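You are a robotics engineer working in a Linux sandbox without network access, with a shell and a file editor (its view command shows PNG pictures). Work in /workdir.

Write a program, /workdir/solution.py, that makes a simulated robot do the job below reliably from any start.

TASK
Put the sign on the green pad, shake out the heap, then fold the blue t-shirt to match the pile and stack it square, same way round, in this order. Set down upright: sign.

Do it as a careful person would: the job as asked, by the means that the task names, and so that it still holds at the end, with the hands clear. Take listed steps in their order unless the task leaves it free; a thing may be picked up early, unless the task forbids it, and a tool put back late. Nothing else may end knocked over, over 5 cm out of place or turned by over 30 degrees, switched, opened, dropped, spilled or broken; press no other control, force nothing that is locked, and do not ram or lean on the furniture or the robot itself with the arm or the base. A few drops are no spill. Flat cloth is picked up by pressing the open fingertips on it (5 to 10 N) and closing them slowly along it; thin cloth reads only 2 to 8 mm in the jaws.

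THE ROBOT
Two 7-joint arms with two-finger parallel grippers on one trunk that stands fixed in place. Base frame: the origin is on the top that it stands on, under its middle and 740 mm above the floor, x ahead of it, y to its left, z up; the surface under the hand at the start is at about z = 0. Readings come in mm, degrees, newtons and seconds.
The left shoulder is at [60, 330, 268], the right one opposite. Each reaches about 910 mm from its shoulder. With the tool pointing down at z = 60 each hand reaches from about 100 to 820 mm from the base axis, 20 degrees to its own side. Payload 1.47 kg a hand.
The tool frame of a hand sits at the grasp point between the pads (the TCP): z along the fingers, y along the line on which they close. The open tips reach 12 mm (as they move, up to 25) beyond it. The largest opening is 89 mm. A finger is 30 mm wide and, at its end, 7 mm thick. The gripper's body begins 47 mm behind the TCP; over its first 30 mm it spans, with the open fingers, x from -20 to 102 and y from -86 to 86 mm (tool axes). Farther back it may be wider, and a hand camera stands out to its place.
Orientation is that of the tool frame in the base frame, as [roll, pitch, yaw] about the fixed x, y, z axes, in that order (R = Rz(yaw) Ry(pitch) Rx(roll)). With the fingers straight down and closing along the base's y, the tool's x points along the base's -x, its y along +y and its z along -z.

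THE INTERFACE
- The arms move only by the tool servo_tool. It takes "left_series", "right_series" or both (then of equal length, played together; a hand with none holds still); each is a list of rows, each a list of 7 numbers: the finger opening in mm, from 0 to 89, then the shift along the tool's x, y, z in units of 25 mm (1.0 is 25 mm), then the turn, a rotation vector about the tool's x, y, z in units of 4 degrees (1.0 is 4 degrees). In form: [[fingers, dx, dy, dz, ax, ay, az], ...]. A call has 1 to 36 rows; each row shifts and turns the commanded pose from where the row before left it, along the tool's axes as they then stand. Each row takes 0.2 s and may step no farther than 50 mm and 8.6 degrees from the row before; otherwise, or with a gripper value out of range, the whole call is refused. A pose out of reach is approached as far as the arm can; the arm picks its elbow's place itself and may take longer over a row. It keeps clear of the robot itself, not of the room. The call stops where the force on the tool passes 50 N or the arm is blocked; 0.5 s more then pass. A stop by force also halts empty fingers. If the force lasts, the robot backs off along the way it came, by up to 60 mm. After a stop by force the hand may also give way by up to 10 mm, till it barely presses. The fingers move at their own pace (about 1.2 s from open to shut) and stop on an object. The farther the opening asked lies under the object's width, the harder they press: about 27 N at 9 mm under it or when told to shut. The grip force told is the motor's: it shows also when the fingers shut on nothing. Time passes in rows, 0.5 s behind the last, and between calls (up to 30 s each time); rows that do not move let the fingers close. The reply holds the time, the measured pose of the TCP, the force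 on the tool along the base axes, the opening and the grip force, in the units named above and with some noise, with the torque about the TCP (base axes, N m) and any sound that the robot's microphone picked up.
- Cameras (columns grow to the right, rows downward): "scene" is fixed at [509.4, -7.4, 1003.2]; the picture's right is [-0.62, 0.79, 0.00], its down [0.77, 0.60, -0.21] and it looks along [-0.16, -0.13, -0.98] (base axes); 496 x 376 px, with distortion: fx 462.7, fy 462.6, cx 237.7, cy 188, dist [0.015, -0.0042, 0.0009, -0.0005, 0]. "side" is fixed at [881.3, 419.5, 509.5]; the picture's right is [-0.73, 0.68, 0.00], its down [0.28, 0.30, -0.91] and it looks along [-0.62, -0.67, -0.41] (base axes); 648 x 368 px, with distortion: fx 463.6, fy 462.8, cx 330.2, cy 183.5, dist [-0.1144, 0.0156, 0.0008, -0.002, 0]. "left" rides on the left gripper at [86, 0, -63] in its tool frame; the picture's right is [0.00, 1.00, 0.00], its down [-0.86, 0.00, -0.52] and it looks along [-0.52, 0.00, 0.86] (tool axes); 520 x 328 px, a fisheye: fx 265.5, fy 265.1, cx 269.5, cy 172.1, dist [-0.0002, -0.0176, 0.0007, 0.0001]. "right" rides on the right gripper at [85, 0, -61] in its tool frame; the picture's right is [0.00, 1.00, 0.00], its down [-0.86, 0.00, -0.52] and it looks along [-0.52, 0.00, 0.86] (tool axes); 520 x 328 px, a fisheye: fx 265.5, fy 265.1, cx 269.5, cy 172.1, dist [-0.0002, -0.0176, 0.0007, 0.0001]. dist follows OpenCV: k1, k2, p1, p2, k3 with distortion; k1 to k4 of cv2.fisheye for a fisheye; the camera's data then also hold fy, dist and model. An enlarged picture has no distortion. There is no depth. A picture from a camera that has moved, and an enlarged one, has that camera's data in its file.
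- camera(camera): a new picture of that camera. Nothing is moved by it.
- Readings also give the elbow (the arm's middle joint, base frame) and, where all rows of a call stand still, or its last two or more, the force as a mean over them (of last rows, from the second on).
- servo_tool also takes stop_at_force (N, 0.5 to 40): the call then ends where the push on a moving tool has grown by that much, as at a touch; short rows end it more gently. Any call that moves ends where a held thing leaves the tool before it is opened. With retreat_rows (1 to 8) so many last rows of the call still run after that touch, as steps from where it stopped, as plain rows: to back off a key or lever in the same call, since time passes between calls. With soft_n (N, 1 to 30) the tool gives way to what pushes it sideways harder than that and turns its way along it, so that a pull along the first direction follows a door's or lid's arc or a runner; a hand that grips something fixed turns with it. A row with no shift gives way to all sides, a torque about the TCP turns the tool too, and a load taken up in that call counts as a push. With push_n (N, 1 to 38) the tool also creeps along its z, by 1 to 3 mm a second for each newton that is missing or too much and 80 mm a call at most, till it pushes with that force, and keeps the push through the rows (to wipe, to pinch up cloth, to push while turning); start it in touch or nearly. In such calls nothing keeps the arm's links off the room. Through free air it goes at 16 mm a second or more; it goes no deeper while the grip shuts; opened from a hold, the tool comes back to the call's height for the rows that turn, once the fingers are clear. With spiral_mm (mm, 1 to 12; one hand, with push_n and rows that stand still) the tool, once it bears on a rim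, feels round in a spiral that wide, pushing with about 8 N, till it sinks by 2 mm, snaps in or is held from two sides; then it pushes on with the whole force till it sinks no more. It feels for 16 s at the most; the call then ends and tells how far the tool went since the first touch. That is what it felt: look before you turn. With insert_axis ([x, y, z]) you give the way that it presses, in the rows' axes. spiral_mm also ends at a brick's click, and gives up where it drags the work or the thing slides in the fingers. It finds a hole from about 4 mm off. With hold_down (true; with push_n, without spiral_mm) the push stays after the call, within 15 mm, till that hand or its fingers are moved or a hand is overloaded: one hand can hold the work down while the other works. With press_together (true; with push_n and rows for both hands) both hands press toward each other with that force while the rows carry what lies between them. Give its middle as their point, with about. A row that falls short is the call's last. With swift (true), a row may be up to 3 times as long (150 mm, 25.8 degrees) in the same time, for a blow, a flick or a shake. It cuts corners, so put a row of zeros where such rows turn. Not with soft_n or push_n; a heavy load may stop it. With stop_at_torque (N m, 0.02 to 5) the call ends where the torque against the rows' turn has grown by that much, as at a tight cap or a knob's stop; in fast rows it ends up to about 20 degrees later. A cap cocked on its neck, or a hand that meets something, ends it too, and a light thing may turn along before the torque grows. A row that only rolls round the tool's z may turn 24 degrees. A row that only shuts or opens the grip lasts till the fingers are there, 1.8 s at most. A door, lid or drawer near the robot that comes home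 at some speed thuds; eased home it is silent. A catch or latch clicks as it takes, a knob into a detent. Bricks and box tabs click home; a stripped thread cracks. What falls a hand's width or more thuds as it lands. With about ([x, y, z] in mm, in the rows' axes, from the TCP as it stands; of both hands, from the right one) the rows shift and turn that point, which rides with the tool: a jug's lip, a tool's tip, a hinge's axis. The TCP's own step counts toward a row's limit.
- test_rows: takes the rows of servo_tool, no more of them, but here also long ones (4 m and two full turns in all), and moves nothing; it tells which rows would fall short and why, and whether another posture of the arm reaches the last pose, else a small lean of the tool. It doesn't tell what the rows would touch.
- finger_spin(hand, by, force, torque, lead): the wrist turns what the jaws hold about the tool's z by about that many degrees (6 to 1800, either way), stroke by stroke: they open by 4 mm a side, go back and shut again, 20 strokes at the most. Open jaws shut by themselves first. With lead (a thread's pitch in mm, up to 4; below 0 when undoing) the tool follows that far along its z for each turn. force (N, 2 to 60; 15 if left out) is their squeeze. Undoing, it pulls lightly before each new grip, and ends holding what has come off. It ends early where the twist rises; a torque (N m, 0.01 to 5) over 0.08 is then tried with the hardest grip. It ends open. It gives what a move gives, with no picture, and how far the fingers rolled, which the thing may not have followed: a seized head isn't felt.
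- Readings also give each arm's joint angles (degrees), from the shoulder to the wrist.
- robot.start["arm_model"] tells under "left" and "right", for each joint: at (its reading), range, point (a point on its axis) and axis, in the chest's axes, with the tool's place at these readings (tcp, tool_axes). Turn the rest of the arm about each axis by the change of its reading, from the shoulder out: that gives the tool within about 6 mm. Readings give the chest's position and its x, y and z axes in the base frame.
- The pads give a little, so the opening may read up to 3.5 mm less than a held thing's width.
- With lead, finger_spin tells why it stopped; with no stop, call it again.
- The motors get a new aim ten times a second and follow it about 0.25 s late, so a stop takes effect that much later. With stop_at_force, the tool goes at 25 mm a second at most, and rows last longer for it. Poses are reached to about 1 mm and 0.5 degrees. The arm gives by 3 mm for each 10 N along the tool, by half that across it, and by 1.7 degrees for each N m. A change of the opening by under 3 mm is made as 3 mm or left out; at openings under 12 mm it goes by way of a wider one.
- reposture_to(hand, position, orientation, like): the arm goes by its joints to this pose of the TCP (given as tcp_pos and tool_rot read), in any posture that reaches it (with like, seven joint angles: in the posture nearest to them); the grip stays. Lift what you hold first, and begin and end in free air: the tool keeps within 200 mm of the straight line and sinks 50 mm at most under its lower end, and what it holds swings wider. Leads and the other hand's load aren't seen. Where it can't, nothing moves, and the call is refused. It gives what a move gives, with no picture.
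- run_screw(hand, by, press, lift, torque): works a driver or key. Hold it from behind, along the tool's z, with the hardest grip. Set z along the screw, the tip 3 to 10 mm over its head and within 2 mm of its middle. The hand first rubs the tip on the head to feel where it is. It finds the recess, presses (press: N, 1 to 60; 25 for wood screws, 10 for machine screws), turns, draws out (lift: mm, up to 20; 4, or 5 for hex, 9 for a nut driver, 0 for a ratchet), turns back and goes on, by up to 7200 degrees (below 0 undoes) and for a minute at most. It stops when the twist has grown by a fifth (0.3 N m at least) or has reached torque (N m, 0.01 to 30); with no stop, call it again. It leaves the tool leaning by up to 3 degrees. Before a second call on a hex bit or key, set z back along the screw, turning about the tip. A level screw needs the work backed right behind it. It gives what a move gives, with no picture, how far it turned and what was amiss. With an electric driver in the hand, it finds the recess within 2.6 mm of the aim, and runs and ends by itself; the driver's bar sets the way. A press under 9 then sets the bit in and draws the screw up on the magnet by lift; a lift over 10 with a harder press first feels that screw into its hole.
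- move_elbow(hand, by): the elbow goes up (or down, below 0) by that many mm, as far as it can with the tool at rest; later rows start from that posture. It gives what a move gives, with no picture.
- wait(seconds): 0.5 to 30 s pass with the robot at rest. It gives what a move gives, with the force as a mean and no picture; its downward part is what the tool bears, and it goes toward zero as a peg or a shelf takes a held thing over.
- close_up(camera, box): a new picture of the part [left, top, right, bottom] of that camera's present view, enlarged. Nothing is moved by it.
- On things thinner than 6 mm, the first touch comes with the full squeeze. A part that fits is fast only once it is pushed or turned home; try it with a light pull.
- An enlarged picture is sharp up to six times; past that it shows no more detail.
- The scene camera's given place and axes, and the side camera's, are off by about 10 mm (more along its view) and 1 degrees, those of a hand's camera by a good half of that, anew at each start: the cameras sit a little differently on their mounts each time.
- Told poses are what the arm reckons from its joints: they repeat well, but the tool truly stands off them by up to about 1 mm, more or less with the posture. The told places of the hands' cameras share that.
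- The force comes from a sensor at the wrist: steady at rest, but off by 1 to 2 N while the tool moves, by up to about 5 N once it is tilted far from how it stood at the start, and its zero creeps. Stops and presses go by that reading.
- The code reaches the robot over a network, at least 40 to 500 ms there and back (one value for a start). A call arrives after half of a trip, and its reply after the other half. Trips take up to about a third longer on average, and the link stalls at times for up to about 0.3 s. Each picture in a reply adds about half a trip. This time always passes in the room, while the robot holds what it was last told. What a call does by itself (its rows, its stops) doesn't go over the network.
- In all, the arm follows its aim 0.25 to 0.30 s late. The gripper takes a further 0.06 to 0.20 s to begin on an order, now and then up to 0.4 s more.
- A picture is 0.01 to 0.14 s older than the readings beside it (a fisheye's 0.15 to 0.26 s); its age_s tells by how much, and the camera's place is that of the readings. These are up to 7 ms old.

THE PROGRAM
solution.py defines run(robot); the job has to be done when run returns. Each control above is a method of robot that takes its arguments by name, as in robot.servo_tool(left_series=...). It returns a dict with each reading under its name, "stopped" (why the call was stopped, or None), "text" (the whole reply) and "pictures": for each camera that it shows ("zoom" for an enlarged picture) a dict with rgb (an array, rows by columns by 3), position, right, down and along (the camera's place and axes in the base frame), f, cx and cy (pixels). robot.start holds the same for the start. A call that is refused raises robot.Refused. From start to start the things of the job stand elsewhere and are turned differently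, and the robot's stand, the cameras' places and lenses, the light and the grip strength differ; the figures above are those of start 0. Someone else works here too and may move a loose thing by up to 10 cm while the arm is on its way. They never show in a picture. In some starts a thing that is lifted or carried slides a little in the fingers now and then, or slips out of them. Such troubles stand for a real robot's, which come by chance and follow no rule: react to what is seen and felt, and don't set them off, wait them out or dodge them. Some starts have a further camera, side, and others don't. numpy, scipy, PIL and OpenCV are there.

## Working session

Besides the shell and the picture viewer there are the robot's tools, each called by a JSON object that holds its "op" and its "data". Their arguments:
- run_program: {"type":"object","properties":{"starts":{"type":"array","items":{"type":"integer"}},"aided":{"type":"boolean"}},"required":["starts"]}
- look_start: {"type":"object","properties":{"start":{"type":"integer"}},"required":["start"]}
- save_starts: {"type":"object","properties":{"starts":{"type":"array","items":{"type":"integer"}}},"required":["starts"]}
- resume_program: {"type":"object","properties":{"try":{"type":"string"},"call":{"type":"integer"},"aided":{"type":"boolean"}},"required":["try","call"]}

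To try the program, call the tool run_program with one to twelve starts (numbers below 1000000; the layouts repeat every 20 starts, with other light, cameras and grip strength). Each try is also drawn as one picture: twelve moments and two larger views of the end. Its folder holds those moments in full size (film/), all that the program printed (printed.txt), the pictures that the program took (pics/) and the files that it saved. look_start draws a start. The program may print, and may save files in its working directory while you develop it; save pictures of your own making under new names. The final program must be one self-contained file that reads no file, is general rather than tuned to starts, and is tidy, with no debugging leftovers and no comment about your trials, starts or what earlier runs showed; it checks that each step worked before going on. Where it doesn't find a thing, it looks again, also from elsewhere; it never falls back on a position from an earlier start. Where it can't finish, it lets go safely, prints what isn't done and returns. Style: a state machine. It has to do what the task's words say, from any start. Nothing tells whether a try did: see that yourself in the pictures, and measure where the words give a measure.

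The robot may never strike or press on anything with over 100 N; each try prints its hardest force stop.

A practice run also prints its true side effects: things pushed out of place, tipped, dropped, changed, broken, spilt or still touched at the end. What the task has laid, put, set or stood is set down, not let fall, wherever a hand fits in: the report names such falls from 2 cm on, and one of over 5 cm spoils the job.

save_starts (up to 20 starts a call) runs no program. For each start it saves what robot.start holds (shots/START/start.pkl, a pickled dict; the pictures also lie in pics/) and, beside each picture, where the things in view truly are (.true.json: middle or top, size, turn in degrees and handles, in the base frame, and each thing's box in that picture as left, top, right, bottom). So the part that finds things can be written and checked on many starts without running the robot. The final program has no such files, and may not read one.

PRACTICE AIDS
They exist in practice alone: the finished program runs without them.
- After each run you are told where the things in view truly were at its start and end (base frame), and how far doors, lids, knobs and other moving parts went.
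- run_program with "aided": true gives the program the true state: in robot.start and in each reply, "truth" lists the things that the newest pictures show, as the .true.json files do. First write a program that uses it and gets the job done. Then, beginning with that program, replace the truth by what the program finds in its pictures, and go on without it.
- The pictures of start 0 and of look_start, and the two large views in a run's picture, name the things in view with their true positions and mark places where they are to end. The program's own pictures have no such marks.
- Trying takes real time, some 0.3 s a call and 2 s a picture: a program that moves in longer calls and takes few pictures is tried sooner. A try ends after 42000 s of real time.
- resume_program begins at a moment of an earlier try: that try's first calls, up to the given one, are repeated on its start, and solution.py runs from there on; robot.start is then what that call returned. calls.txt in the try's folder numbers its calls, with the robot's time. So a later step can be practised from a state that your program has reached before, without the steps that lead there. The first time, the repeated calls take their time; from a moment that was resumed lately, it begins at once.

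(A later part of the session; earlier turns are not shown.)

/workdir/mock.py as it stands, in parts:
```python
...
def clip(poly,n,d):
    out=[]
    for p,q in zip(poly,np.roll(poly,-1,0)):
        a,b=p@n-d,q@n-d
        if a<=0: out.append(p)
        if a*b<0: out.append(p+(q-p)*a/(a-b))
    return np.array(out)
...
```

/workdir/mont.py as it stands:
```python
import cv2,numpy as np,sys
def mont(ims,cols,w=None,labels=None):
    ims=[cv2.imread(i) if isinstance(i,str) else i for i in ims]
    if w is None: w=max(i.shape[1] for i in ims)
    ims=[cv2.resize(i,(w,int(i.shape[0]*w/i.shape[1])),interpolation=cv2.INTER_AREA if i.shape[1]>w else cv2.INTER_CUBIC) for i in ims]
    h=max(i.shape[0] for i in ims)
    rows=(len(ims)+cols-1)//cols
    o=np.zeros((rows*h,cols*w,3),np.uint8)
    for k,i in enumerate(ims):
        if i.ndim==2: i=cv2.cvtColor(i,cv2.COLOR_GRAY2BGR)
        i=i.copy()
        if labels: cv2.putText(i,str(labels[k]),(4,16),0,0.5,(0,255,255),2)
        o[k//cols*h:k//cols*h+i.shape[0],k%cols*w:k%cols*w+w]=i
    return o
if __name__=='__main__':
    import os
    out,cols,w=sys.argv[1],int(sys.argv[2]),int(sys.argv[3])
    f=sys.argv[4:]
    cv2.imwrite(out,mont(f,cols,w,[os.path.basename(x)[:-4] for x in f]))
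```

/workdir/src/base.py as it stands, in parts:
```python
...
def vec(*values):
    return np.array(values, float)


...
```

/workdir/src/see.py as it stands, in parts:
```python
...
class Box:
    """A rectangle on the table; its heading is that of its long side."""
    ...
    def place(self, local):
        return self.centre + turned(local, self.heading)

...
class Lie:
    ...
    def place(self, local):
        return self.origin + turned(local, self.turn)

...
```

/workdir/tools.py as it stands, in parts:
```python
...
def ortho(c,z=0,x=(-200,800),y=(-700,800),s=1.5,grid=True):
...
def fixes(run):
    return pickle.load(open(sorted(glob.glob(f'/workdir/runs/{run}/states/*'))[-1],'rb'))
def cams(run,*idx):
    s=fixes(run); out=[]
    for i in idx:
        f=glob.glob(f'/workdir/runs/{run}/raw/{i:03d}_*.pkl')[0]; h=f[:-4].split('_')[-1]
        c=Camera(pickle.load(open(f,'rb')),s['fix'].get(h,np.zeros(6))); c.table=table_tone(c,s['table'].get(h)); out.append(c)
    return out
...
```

View /workdir/v/a.jpg

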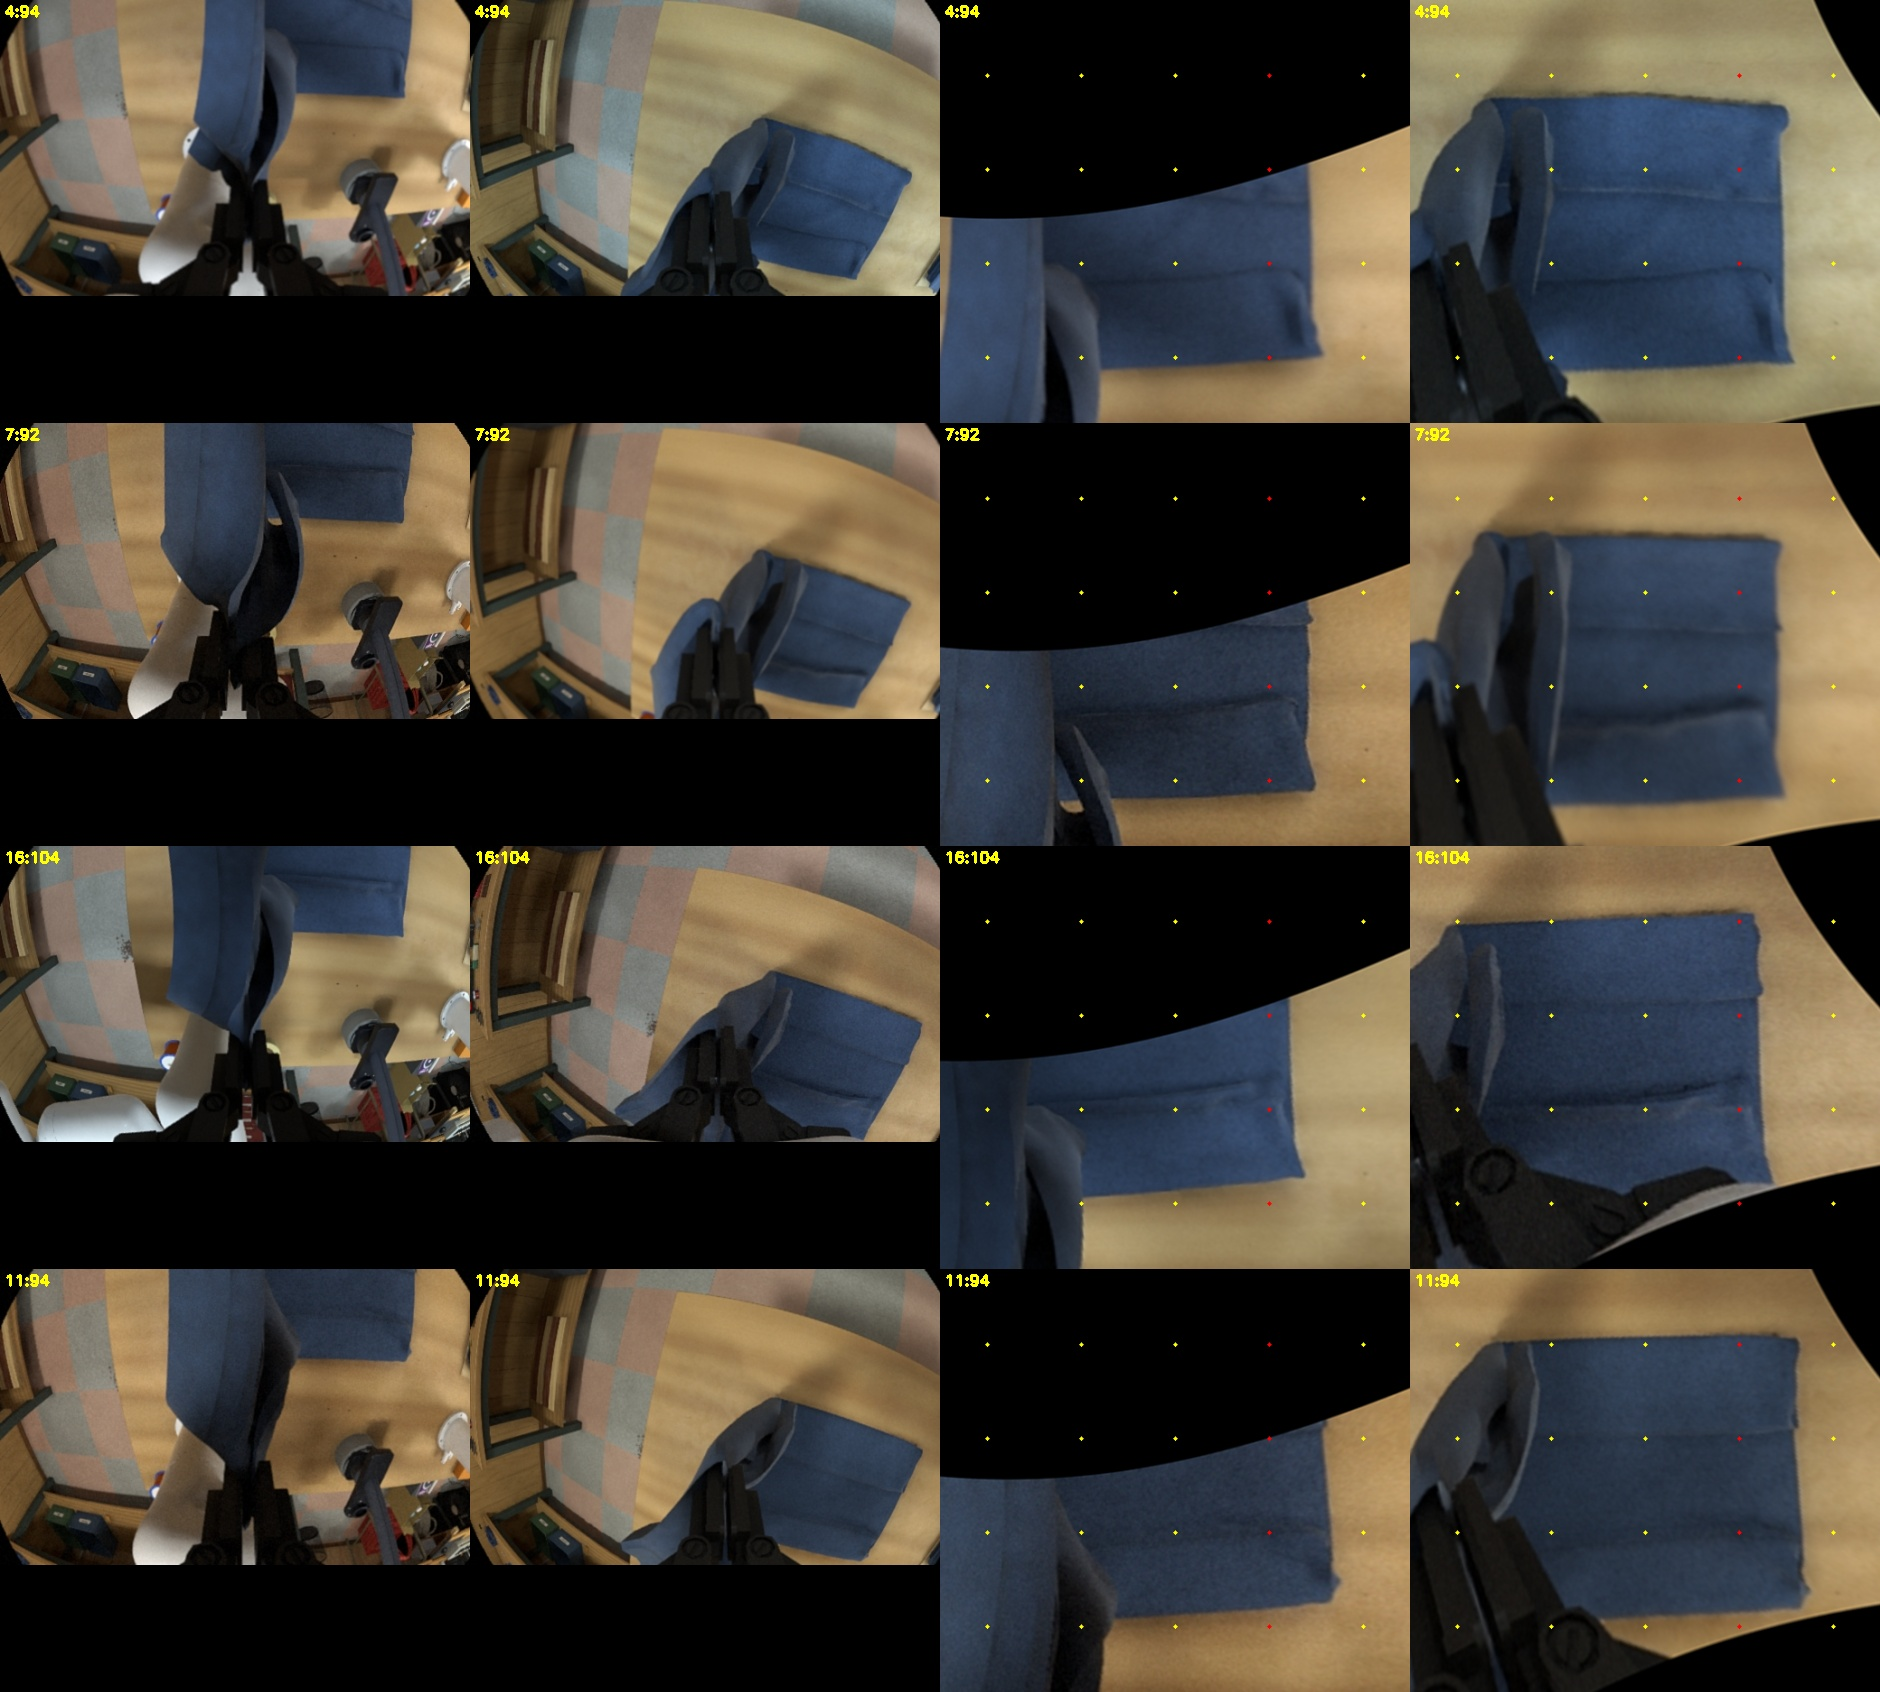

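```bash
cd /workdir; cat > t10.py <<'E'
import sys
from tools import *
run=sys.argv[1]; ims=[];lab=[]
for s in sys.argv[2:]:
    R=f'{run}_start{s}'
    idx=[int(os.path.basename(f)[:3]) for f in sorted(glob.glob(f'runs/{R}/raw/*_right.pkl'))]
    k=int(os.path.basename(sorted(glob.glob(f'runs/{R}/states/???_stack.pkl'))[-1])[:3]); i=[x for x in idx if x>k][1]
    k=int(os.path.basename(sorted(glob.glob(f'runs/{R}/states/???_check_stack.pkl'))[-1])[:3]); j=[x for x in idx if x>k][0]
    rec=pickle.load(open(f'runs/{R}/rec.pkl','rb'))
    T=[t for t in rec[i][2]['truth'] if t['name'].startswith('folded')]
    print(s,T, fixes(R)['job']['pile'], fixes(R)['job']['pile_top'], fixes(R)['job']['spot'])
    for n,z in ((i,40),(j,45),(j,62)):
        c,=cams(R,n); sc=.8
        im=ortho(c,z,(160,660),(-620,-220),sc,False); im=np.clip((im.astype(float)-10)*1.5,0,255).astype(np.uint8)
        t=T[0]; b=Box(t['centre'][:2],t['size'][:2],t['yaw'])
        P=b.place(vec([1,1],[-1,1],[-1,-1],[1,-1])*b.size/2)
        cv2.polylines(im,[np.rint(np.c_[(-220-P[:,1])/sc,(660-P[:,0])/sc]).astype(np.int32)],True,(0,255,255),1)
        ims.append(im); lab.append(f'{s}:{n} z{z}')
cv2.imwrite('v/a.jpg',mont(ims,3,500,lab))
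E
python3 t10.py 022 4 7
```

```text
4 [{'name': 'folded tour t-shirt', 'centre': [376.0, -417.0, 35.0], 'size': [286.0, 372.0, 20.0], 'yaw': 92.0, 'tilt': 0, 'foot_top_z': [26.0, 45.0]}, {'name': 'folded tour t-shirt', 'centre': [370.0, -411.0, 15.0], 'size': [286.0, 372.0, 20.0], 'yaw': 90.0, 'tilt': 0, 'foot_top_z': [2.0, 28.0]}] ('Box', array([ 380.56671143, -416.13467407]), array([364.0697937 , 286.40023804]), 0.4696269929409027) 35.62524007282977 [ 438.71601903 -413.42459975]
7 [{'name': 'folded tour t-shirt', 'centre': [380.0, -420.0, 35.0], 'size': [286.0, 372.0, 20.0], 'yaw': 91.0, 'tilt': 0, 'foot_top_z': [26.0, 45.0]}, {'name': 'folded tour t-shirt', 'centre': [373.0, -412.0, 15.0], 'size': [286.0, 372.0, 20.0], 'yaw': 88.0, 'tilt': 0, 'foot_top_z': [2.0, 28.0]}] ('Box', array([ 385., -419.]), array([362., 286.]), 0.0) 36.05505022518938 [ 440.89226314 -420.55127953]
```

View /workdir/v/a.jpg

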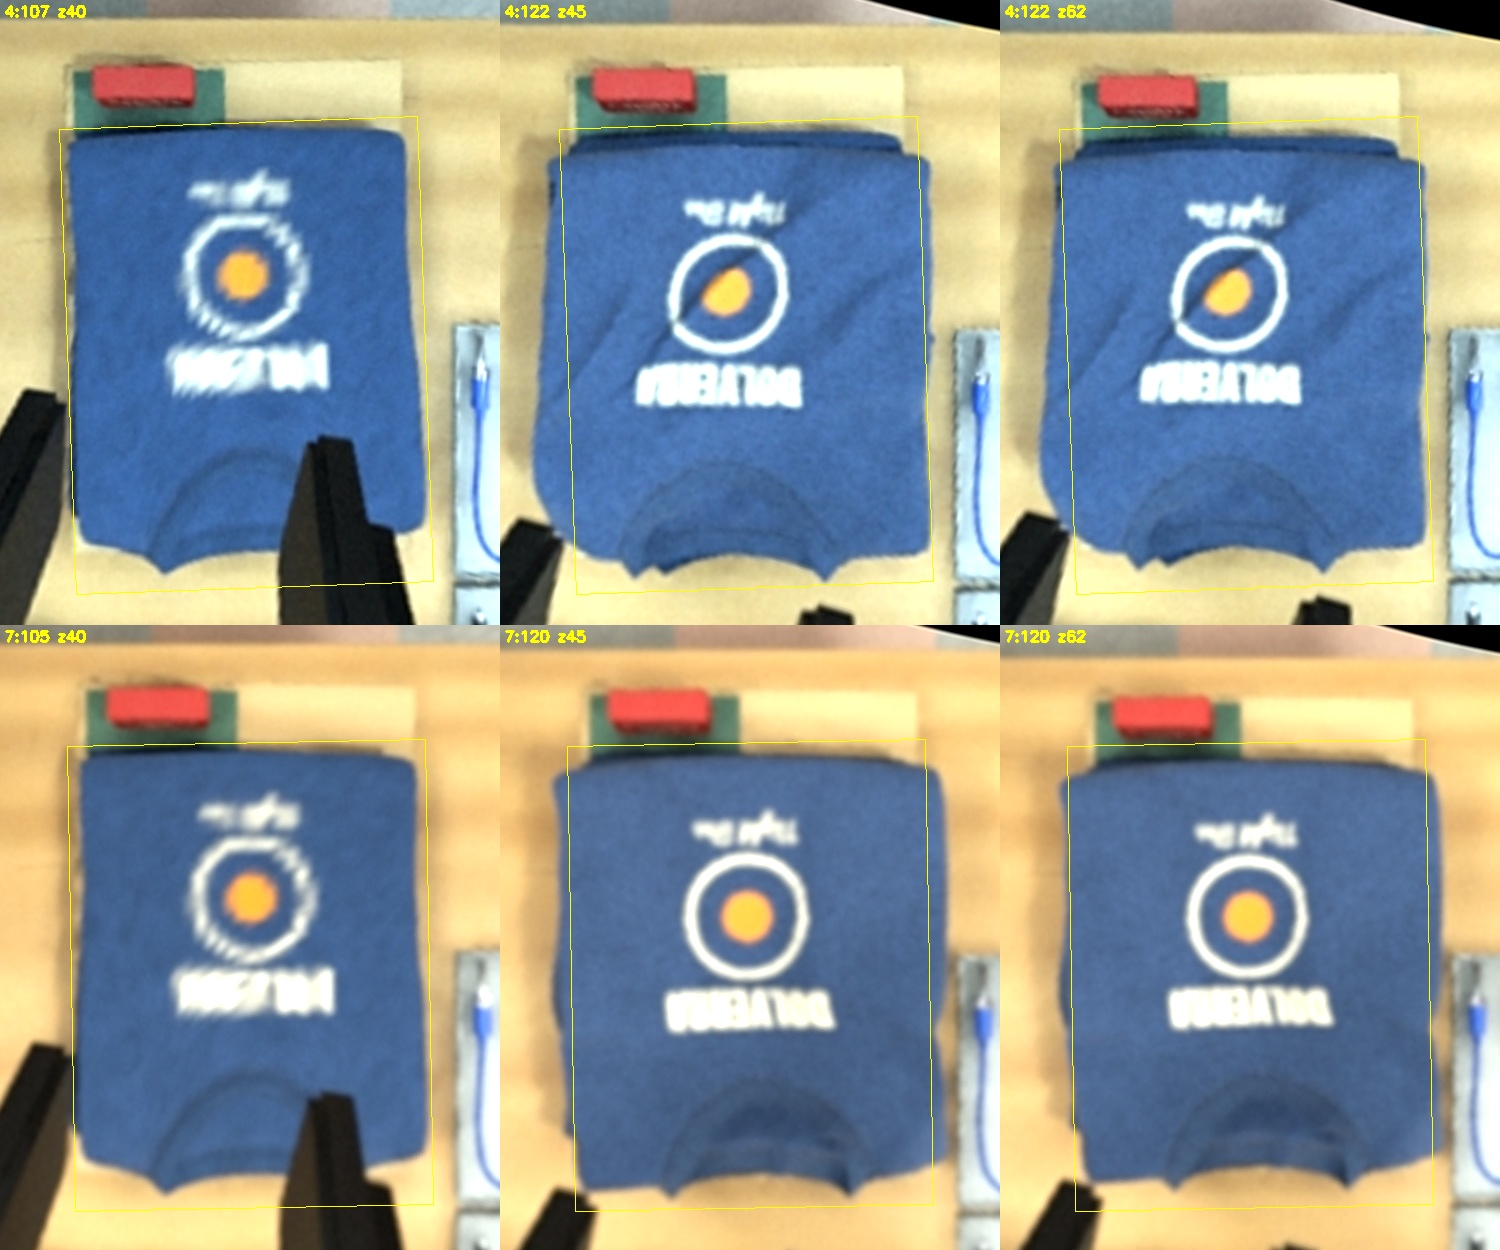

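```bash
cd /workdir; for r in 016 019 022; do for d in runs/${r}_start*; do echo "$d: $(grep -E '^==|^span' $d/log.txt | awk '{printf "%s ", ($1=="span")? "["$2"]" : $2}' | sed 's/survey fetch_sign//; s/place_sign check_sign//' | cut -c1-330)"; done; done; echo; for d in runs/022_start* runs/016_start*; do sed -n '/== fold_side/,/== pull_strip\|== fold_hem/p' $d/log.txt | grep -E "cloth area|near|grabs" | cut -c1-230; done; for s in $(seq 0 19); do [ -f shots/$s/pics/000_side.png ] && echo -n "$s "; done
```

```text
runs/016_start11:  check_sign fetch_sign  study take_tip draw_out take_end spread [771] take_shoulder lay_flat [603] study turn_over fold_side fold_hem stack check_stack brush check_stack 
runs/016_start12:  check_sign fetch_sign  study take_tip draw_out take_end spread [775] take_shoulder lay_flat [615] study turn_over fold_side fold_hem stack check_stack brush check_stack 
runs/016_start16:  check_sign fetch_sign  study take_tip draw_out take_end spread [793] take_shoulder lay_flat [619] study turn_over fold_side fold_hem stack check_stack brush check_stack 
runs/016_start4:   study take_tip draw_out take_end spread [718] take_shoulder lay_flat [541] study turn_over fold_side 
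runs/016_start7:   study take_tip draw_out take_end spread [777] take_shoulder lay_flat [606] study turn_over fold_side fold_hem stack check_stack brush check_stack 
runs/016_start8:   study take_tip draw_out take_end spread [761] take_shoulder lay_flat [618] study turn_over fold_side fold_hem stack check_stack brush check_stack 
runs/019_start11:   study take_tip draw_out take_end spread [751] take_shoulder lay_flat [590] study take_side take_tip draw_out take_end spread [828] take_shoulder study take_tip draw_out take_end spread [808] 
runs/019_start12:   study take_tip draw_out take_end spread [764] take_shoulder lay_flat [584] study take_side take_tip draw_out take_end spread [788] take_shoulder study take_tip draw_out take_end spread [785] 
runs/019_start16:   study take_tip draw_out take_end spread [782] take_shoulder lay_flat [605] study turn_over fold_side fold_hem stack [197] check_stack 
runs/019_start4:   study take_tip draw_out take_end spread recover draw_out take_end spread [736] take_shoulder lay_flat [548] study take_side take_tip draw_out take_end spread [802] take_shoulder study take_tip draw_out 
runs/019_start7:   study take_tip draw_out take_end spread [770] take_shoulder lay_flat [604] study turn_over fold_side fold_hem stack [249] check_stack 
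runs/019_start8:   study take_tip draw_out take_end spread [754] take_shoulder lay_flat [601] study take_side take_tip draw_out take_end spread [778] take_shoulder study take_tip draw_out take_end spread [806] take_shoulder 
runs/022_start11:   study take_tip draw_out take_end spread [784] take_shoulder lay_flat [598] study turn_over fold_side pull_strip fold_collar stack check_stack 
runs/022_start12:   fetch_sign check_sign fetch_sign check_sign fetch_sign check_sign fetch_sign check_sign fetch_sign check_sign fetch_sign check_sign fetch_sign 
runs/022_start16:  check_sign fetch_sign  study take_tip draw_out take_end spread [781] take_shoulder lay_flat [620] study turn_over fold_side pull_strip fold_collar stack check_stack 
runs/022_start4:   study take_tip draw_out take_end spread [750] take_shoulder lay_flat [598] study turn_over fold_side pull_strip fold_collar stack check_stack 
runs/022_start7:   study take_tip draw_out take_end spread [743] take_shoulder lay_flat [597] study turn_over fold_side pull_strip fold_collar stack check_stack 
runs/022_start8:   study take_tip draw_out take_end spread [697] take_shoulder study take_tip draw_out take_end spread [766] take_shoulder lay_flat [578] study turn_over fold_side pull_strip fold_collar stack 

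   #73 cloth area 262932 ink 0 lie [334. 441.] turn 1.1 score 1277 stray 0 up False neck 1.00 hem 0.88 seam 0.11 cov 1.000
near [-144.0, -139.0, -138.0, -137.0, -137.0, -138.0, -139.0, -142.0, -143.0, -146.0, -148.0, -151.0, -150.0]
grabs {'left': (array([628., 312.]), array([ 292., -134.])), 'right': (array([ 556., -212.]), array([ 210., -657.]))} [136. 149.] [148. 135.]
   #83 cloth area 258908 ink 0 lie [332. 437.] turn -0.3 score 1172 stray 16 up False neck 1.00 hem 0.86 seam 0.11 cov 0.989
near [-140.0, -134.0, -130.0, -127.0, -127.0, -125.0, -124.0, -124.0, -126.0, -128.0, -128.0, -130.0, -135.0]
grabs {'left': (array([635., 302.]), array([ 304., -133.])), 'right': (array([ 547., -220.]), array([ 219., -656.]))} [131. 127.] [153. 157.]
   #73 cloth area 264580 ink 0 lie [338. 439.] turn 0.8 score 1191 stray 0 up False neck 1.00 hem 0.90 seam 0.17 cov 1.000
near [-144.0, -140.0, -139.0, -138.0, -138.0, -137.0, -139.0, -140.0, -141.0, -143.0, -146.0, -148.0, -149.0]
grabs {'left': (array([631., 314.]), array([ 292., -128.])), 'right': (array([ 554., -220.]), array([ 207., -662.]))} [137. 146.] [147. 138.]
   #71 cloth area 265668 ink 0 lie [337. 436.] turn 0.3 score 1169 stray 16 up False neck 1.00 hem 0.90 seam 0.06 cov 1.000
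near [-146.0, -142.0, -140.0, -138.0, -138.0, -137.0, -137.0, -137.0, -139.0, -141.0, -144.0, -148.0, -150.0]
grabs {'left': (array([633., 309.]), array([ 296., -128.])), 'right': (array([ 554., -218.]), array([ 214., -655.]))} [138. 144.] [146. 140.]
   #92 cloth area 249696 ink 0 lie [335. 437.] turn -0.6 score 1293 stray 0 up False neck 1.00 hem 0.86 seam 0.17 cov 0.978
near [-140.0, -132.0, -127.0, -125.0, -122.0, -122.0, -121.0, -119.0, -121.0, -122.0, -126.0, -129.0, -133.0]
grabs {'left': (array([632., 287.]), array([ 299., -147.])), 'right': (array([ 544., -218.]), array([ 216., -653.]))} [129. 123.] [155. 161.]
   #79 cloth area 267852 ink 0 lie [329. 445.] turn 3.0 score 1227 stray 0 up False neck 1.00 hem 0.94 seam 0.17 cov 1.000
near [-142.0, -139.0, -139.0, -137.0, -140.0, -138.0, -140.0, -145.0, -147.0, -151.0, -156.0, -162.0, -166.0]
grabs {'left': (array([628., 329.]), array([ 293., -132.])), 'right': (array([ 575., -205.]), array([ 212., -662.]))} [132. 161.] [152. 123.]
   #80 cloth area 270500 ink 0 lie [329. 454.] turn 2.5 score 1147 stray 28 up False neck 1.00 hem 0.92 seam 0.11 cov 1.000
near [-138.0, -138.0, -138.0, -140.0, -140.0, -142.0, -146.0, -148.0, -151.0, -154.0, -156.0, -160.0, -162.0]
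grabs {'left': (array([633., 333.]), array([ 298., -134.])), 'right': (array([ 583., -198.]), array([ 224., -663.]))} [133. 162.] [151. 122.]
   #80 cloth area 265316 ink 0 lie [336. 436.] turn 1.6 score 1209 stray 0 up False neck 1.00 hem 0.92 seam 0.11 cov 1.000
near [-139.0, -136.0, -136.0, -135.0, -134.0, -138.0, -141.0, -142.0, -145.0, -149.0, -156.0, -157.0, -159.0]
grabs {'left': (array([632., 317.]), array([ 292., -128.])), 'right': (array([ 571., -212.]), array([ 216., -655.]))} [130. 158.] [154. 126.]
   #70 cloth area 281804 ink 0 lie [350. 452.] turn 7.4 score 1056 stray 0 up False neck 0.97 hem 1.00 seam 0.17 cov 1.000
near [-151.0, -157.0, -160.0, -162.0, -166.0, -170.0, -176.0, -183.0, -191.0, -199.0]
    far = V["width"] - near
   #70 cloth area 265748 ink 0 lie [331. 444.] turn 1.9 score 1224 stray 0 up False neck 1.00 hem 0.92 seam 0.11 cov 1.000
near [-143.0, -138.0, -136.0, -135.0, -137.0, -138.0, -140.0, -139.0, -143.0, -144.0, -148.0, -153.0, -158.0]
grabs {'left': (array([631., 320.]), array([ 295., -134.])), 'right': (array([ 576., -209.]), array([ 223., -660.]))} [133. 152.] [151. 132.]
   #70 cloth area 262724 ink 0 lie [329. 449.] turn 2.5 score 1287 stray 0 up False neck 1.00 hem 0.92 seam 0.11 cov 1.000
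near [-140.0, -133.0, -133.0, -133.0, -135.0, -135.0, -139.0, -142.0, -145.0, -149.0, -153.0, -159.0, -161.0]
grabs {'left': (array([628., 326.]), array([ 294., -136.])), 'right': (array([ 572., -196.]), array([ 215., -655.]))} [128. 159.] [155. 125.]
0 1 2 3 4 5 6 7 8 9 10 11 12 13 14 15 16 17 18 19 
```

```bash
cd /workdir; sed -n '1,/== fetch_sign 3/p' runs/022_start12/log.txt | grep -v truth | cut -c1-220 | tail -42; grep -h "reach" runs/022_start*/log.txt | cut -c1-260 | head -20
```

```text
{'line': (150, 94), 'width': 284, 'inset': 20, 'take': (70, 32), 'h0': (22, 20), 'sweep0': 55, 'corner': 20, 'collar': 262, 'skew': 20, 'h1': 28, 'sweep1': 30, 'jaw2': 48, 'length': 364, 'allow': 18, 'lift': (300, 400), 
== survey 1
 #1 look_from real 10 t=2.8  | l [340, 199, 560, 0, 23, -10] F[-0.1, 0.1, 0.0] w88.7 | r [340, -380, 560, 0, 25, -5] F[0.3, 0.1, 0.2] w88.7
pad [ 588. -325.] [123.  46.] -88.8 pile [ 385. -408.] [358. 282.] 0.4
 #4 look_from real 24 t=6.1  | l [342, 26, 370, 20, 23, -15] F[0.2, 0.3, -0.1] w88.7 | r [423, -404, 480, 50, -7, 32] F[-0.4, -0.7, -0.2] w88.7
 #7 look_from real 38 t=9.1  | l [403, 46, 510, -20, 34, -11] F[0.2, 0.3, 0.1] w88.7 | r [342, -575, 280, 20, 44, 4] F[0.6, -0.5, 0.1] w88.7
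 #10 look_from real 50 t=12.0  | l [402, 25, 440, -45, 25, -68] F[1.0, -0.3, -0.7] w88.7 | r [423, -404, 199, 0, 9, 0] F[0.2, -0.3, 0.2] w88.7
 #13 look_from real 62 t=14.7  | l [483, -65, 280, -60, 34, -51] F[0.6, -0.3, -0.3] w88.7 | r [413, -444, 300, -55, -7, -28] F[-0.1, 0.3, 0.3] w88.7
 #16 look_from real 76 t=17.8  | l [463, 16, 310, -115, -40, -65] F[1.2, -1.6, -1.5] w88.7 | r [442, -385, 370, -100, 33, -18] F[0.5, 0.2, 0.2] w88.7
calib 11 [453.13, -416.53, 34.38, -0.3, 0.03, -0.08, -1.91, -3.99, -5.08, -0.59, -0.65, 0.42, 5.98, -1.77, -5.47] 0.34860217587532816 0.15497138916335382
 #19 look_from real 92 t=21.4  | l [380, 215, 521, -20, 23, -8] F[0.2, 0.4, -0.1] w88.7 | r [384, -399, 431, -12, 23, -5] F[0.1, 0.0, -0.1] w88.7
pad [ 600. -335.] [126.  47.] -87.1 pile [ 396. -416.] [365. 289.] 3.6
far edge 658.0
== fetch_sign 1
 #22 look_from real 107 t=24.8  | r [479, -193, 520, 18, 23, 8] F[0.3, -0.2, 0.2] w88.7
sign [(array([ 596., -184.]), array([78., 24.]), -80.5)]
 #24 hover real 120 t=27.9  | r [596, -184, 160, 99, 0, 0] F[-0.4, -0.1, -0.1] w70.0
sign [(array([ 597., -186.]), array([76., 26.]), -81.3)]
 #26 fetch_sign real 130 t=30.2  | r [596, -187, 51, 99, 0, 0] F[0.2, 0.0, -0.2] w70.0
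 #27 fetch_sign real 139 t=32.5  | r [596, -187, 15, 99, 0, 0] F[0.2, -0.1, -0.1] w70.0
 #28 fetch_sign real 148 t=34.8  | r [596, -187, 15, 99, 0, 0] F[0.3, 0.1, 0.0] w25.8
== place_sign 1
 #29 place_sign real 164 t=37.9  | r [606, -336, 42, 93, 0, 0] F[1.0, 0.1, 1.9] w25.8
 #30 place_sign real 174 t=39.2 stopped in row 2 (right hand): the force on the tool changed by as muc | r [606, -336, 41, 93, 0, 0] F[-0.2, -0.5, 0.2] w25.8
 #31 leave_sign real 182 t=41.7  | r [606, -335, 76, 93, 0, 0] F[0.1, -0.2, -0.2] w35.4
== check_sign 1
 #32 hover real 186 t=43.3  | r [606, -335, 160, 93, 0, 0] F[0.0, -0.3, -0.1] w70.0
 #34 look_from real 197 t=45.9  | r [442, -380, 431, -8, 24, -4] F[0.7, -0.2, 0.2] w70.0
pad [ 599. -335.] [125.  47.] -87.6 pile [ 396. -420.] [368. 287.] 1.5
sign [(array([ 606., -320.]), array([77., 26.]), -87.1)]
== fetch_sign 2
 #36 hover real 208 t=49.2  | r [606, -318, 160, 93, 0, -1] F[0.0, -0.3, -0.2] w70.0
sign [(array([ 607., -322.]), array([80., 27.]), -86.6)]
 #38 fetch_sign real 218 t=51.8  | r [606, -321, 52, 93, 0, 0] F[-0.2, -0.2, 0.2] w70.0
 #39 fetch_sign real 229 t=54.0 stopped in row 7 (right hand): the force on the tool changed by as muc | r [608, -322, 30, 93, 0, 0] F[0.1, 0.1, 0.3] w70.0
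 #40 leave_sign real 242 t=56.0  | r [606, -321, 74, 94, 0, 0] F[-0.3, -0.3, -0.2] w70.0
== check_sign 2
 #41 hover real 248 t=57.6  | r [607, -321, 160, 93, 0, 0] F[-0.2, -0.2, -0.1] w70.0
 #43 look_from real 259 t=60.3  | r [442, -389, 430, -9, 24, -4] F[0.5, -0.3, 0.2] w70.0
sign [(array([ 606., -320.]), array([77., 26.]), -87.5)]
== fetch_sign 3
```

```bash
cd /workdir; cat > t11.py <<'E'
import sys
from tools import *
ims=[];lab=[]
for R in sys.argv[1:]:
    for f in sorted(glob.glob(f'runs/{R}/seen/*.png')):
        n=int(os.path.basename(f)[:3]); st=[os.path.basename(g)[4:-4] for g in sorted(glob.glob(f'runs/{R}/states/*')) if int(os.path.basename(g)[:3])<n][-1]
        if st in ('take_end','pull_strip','fold_collar','stack'): continue
        ims.append(cv2.imread(f)); lab.append(f'{R[4:].replace("start","")}:{n} {st}')
cv2.imwrite('v/a.jpg',mont(ims,7,270,lab))
E
python3 t11.py 019_start11 019_start12 019_start4 019_start8 022_start8; for s in 11 12 8; do grep -E "^==|cloth area|^tip|^end|^span" runs/019_start$s/log.txt | sed -n '/take_side/,$p' | cut -c1-200; done
```

```text
== take_side 1
== take_tip 2
tip [ 213. -208.] 62 twist -118 100
== draw_out 2
== take_end 2
   #69 cloth area 85820 ink 0 lie [268. 587.] turn -1.8 score 333 stray 1224 up False neck 0.00 hem 0.28 seam 0.00 cov 0.172
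end [331. -72.] 60
== spread 2
span 828
== take_shoulder 2
   #77 cloth area 184020 ink 0 lie [-31. 144.] turn 87.9 score 141 stray 18316 up False neck 0.00 hem 0.80 seam 0.00 cov 0.563
== study 3
   #81 cloth area 198568 ink 0 lie [342. -30.] turn 130.8 score 927 stray 2184 up False neck 0.97 hem 0.00 seam 0.89 cov 0.658
== take_tip 3
tip [243. 338.] -40 twist -40 -80
== draw_out 3
== take_end 3
   #88 cloth area 140128 ink 0 lie [ 353. -129.] turn -171.2 score 413 stray 1568 up False neck 0.32 hem 0.00 seam 1.00 cov 0.469
end [420. -93.] 76
== spread 3
span 808
== take_side 1
== take_tip 2
tip [ 199. -208.] 55 twist 55 -80
== draw_out 2
== take_end 2
   #69 cloth area 110236 ink 0 lie [252. 569.] turn 0.3 score 361 stray 4312 up False neck 0.00 hem 0.48 seam 0.00 cov 0.234
end [293. -89.] 55
== spread 2
span 788
== take_shoulder 2
   #77 cloth area 154920 ink 0 lie [361. 468.] turn 32.7 score 238 stray 228 up False neck 0.00 hem 0.00 seam 0.00 cov 0.601
== study 3
   #81 cloth area 172032 ink 0 lie [411. -81.] turn 132.7 score 764 stray 8128 up False neck 1.00 hem 0.00 seam 0.39 cov 0.603
== take_tip 3
tip [309. 288.] -40 twist -40 -80
== draw_out 3
== take_end 3
   #88 cloth area 134784 ink 0 lie [533. -96.] turn 175.2 score 494 stray 604 up False neck 0.74 hem 0.00 seam 0.00 cov 0.449
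end [583. -76.] 130
== spread 3
span 785
== take_side 1
== take_tip 2
tip [ 199. -192.] 47 twist 47 -80
== draw_out 2
== take_end 2
   #69 cloth area 97048 ink 0 lie [ 567. -169.] turn 179.4 score 305 stray 7988 up False neck 0.00 hem 0.00 seam 0.00 cov 0.153
end [397. -99.] 103
== spread 2
span 778
== take_shoulder 2
   #77 cloth area 179848 ink 0 lie [-54. -45.] turn 103.0 score -368 stray 33932 up False neck 0.00 hem 0.00 seam 0.00 cov 0.465
== study 3
   #81 cloth area 195696 ink 0 lie [ 368. -112.] turn 133.5 score 1079 stray 1320 up False neck 1.00 hem 0.00 seam 1.00 cov 0.667
== take_tip 3
tip [257. 252.] -33 twist -33 -80
== draw_out 3
== take_end 3
   #88 cloth area 145812 ink 0 lie [734. 514.] turn -45.0 score 447 stray 212 up False neck 0.00 hem 0.44 seam 0.00 cov 0.539
end [424. -99.] 87
== spread 3
span 806
== take_shoulder 3
```

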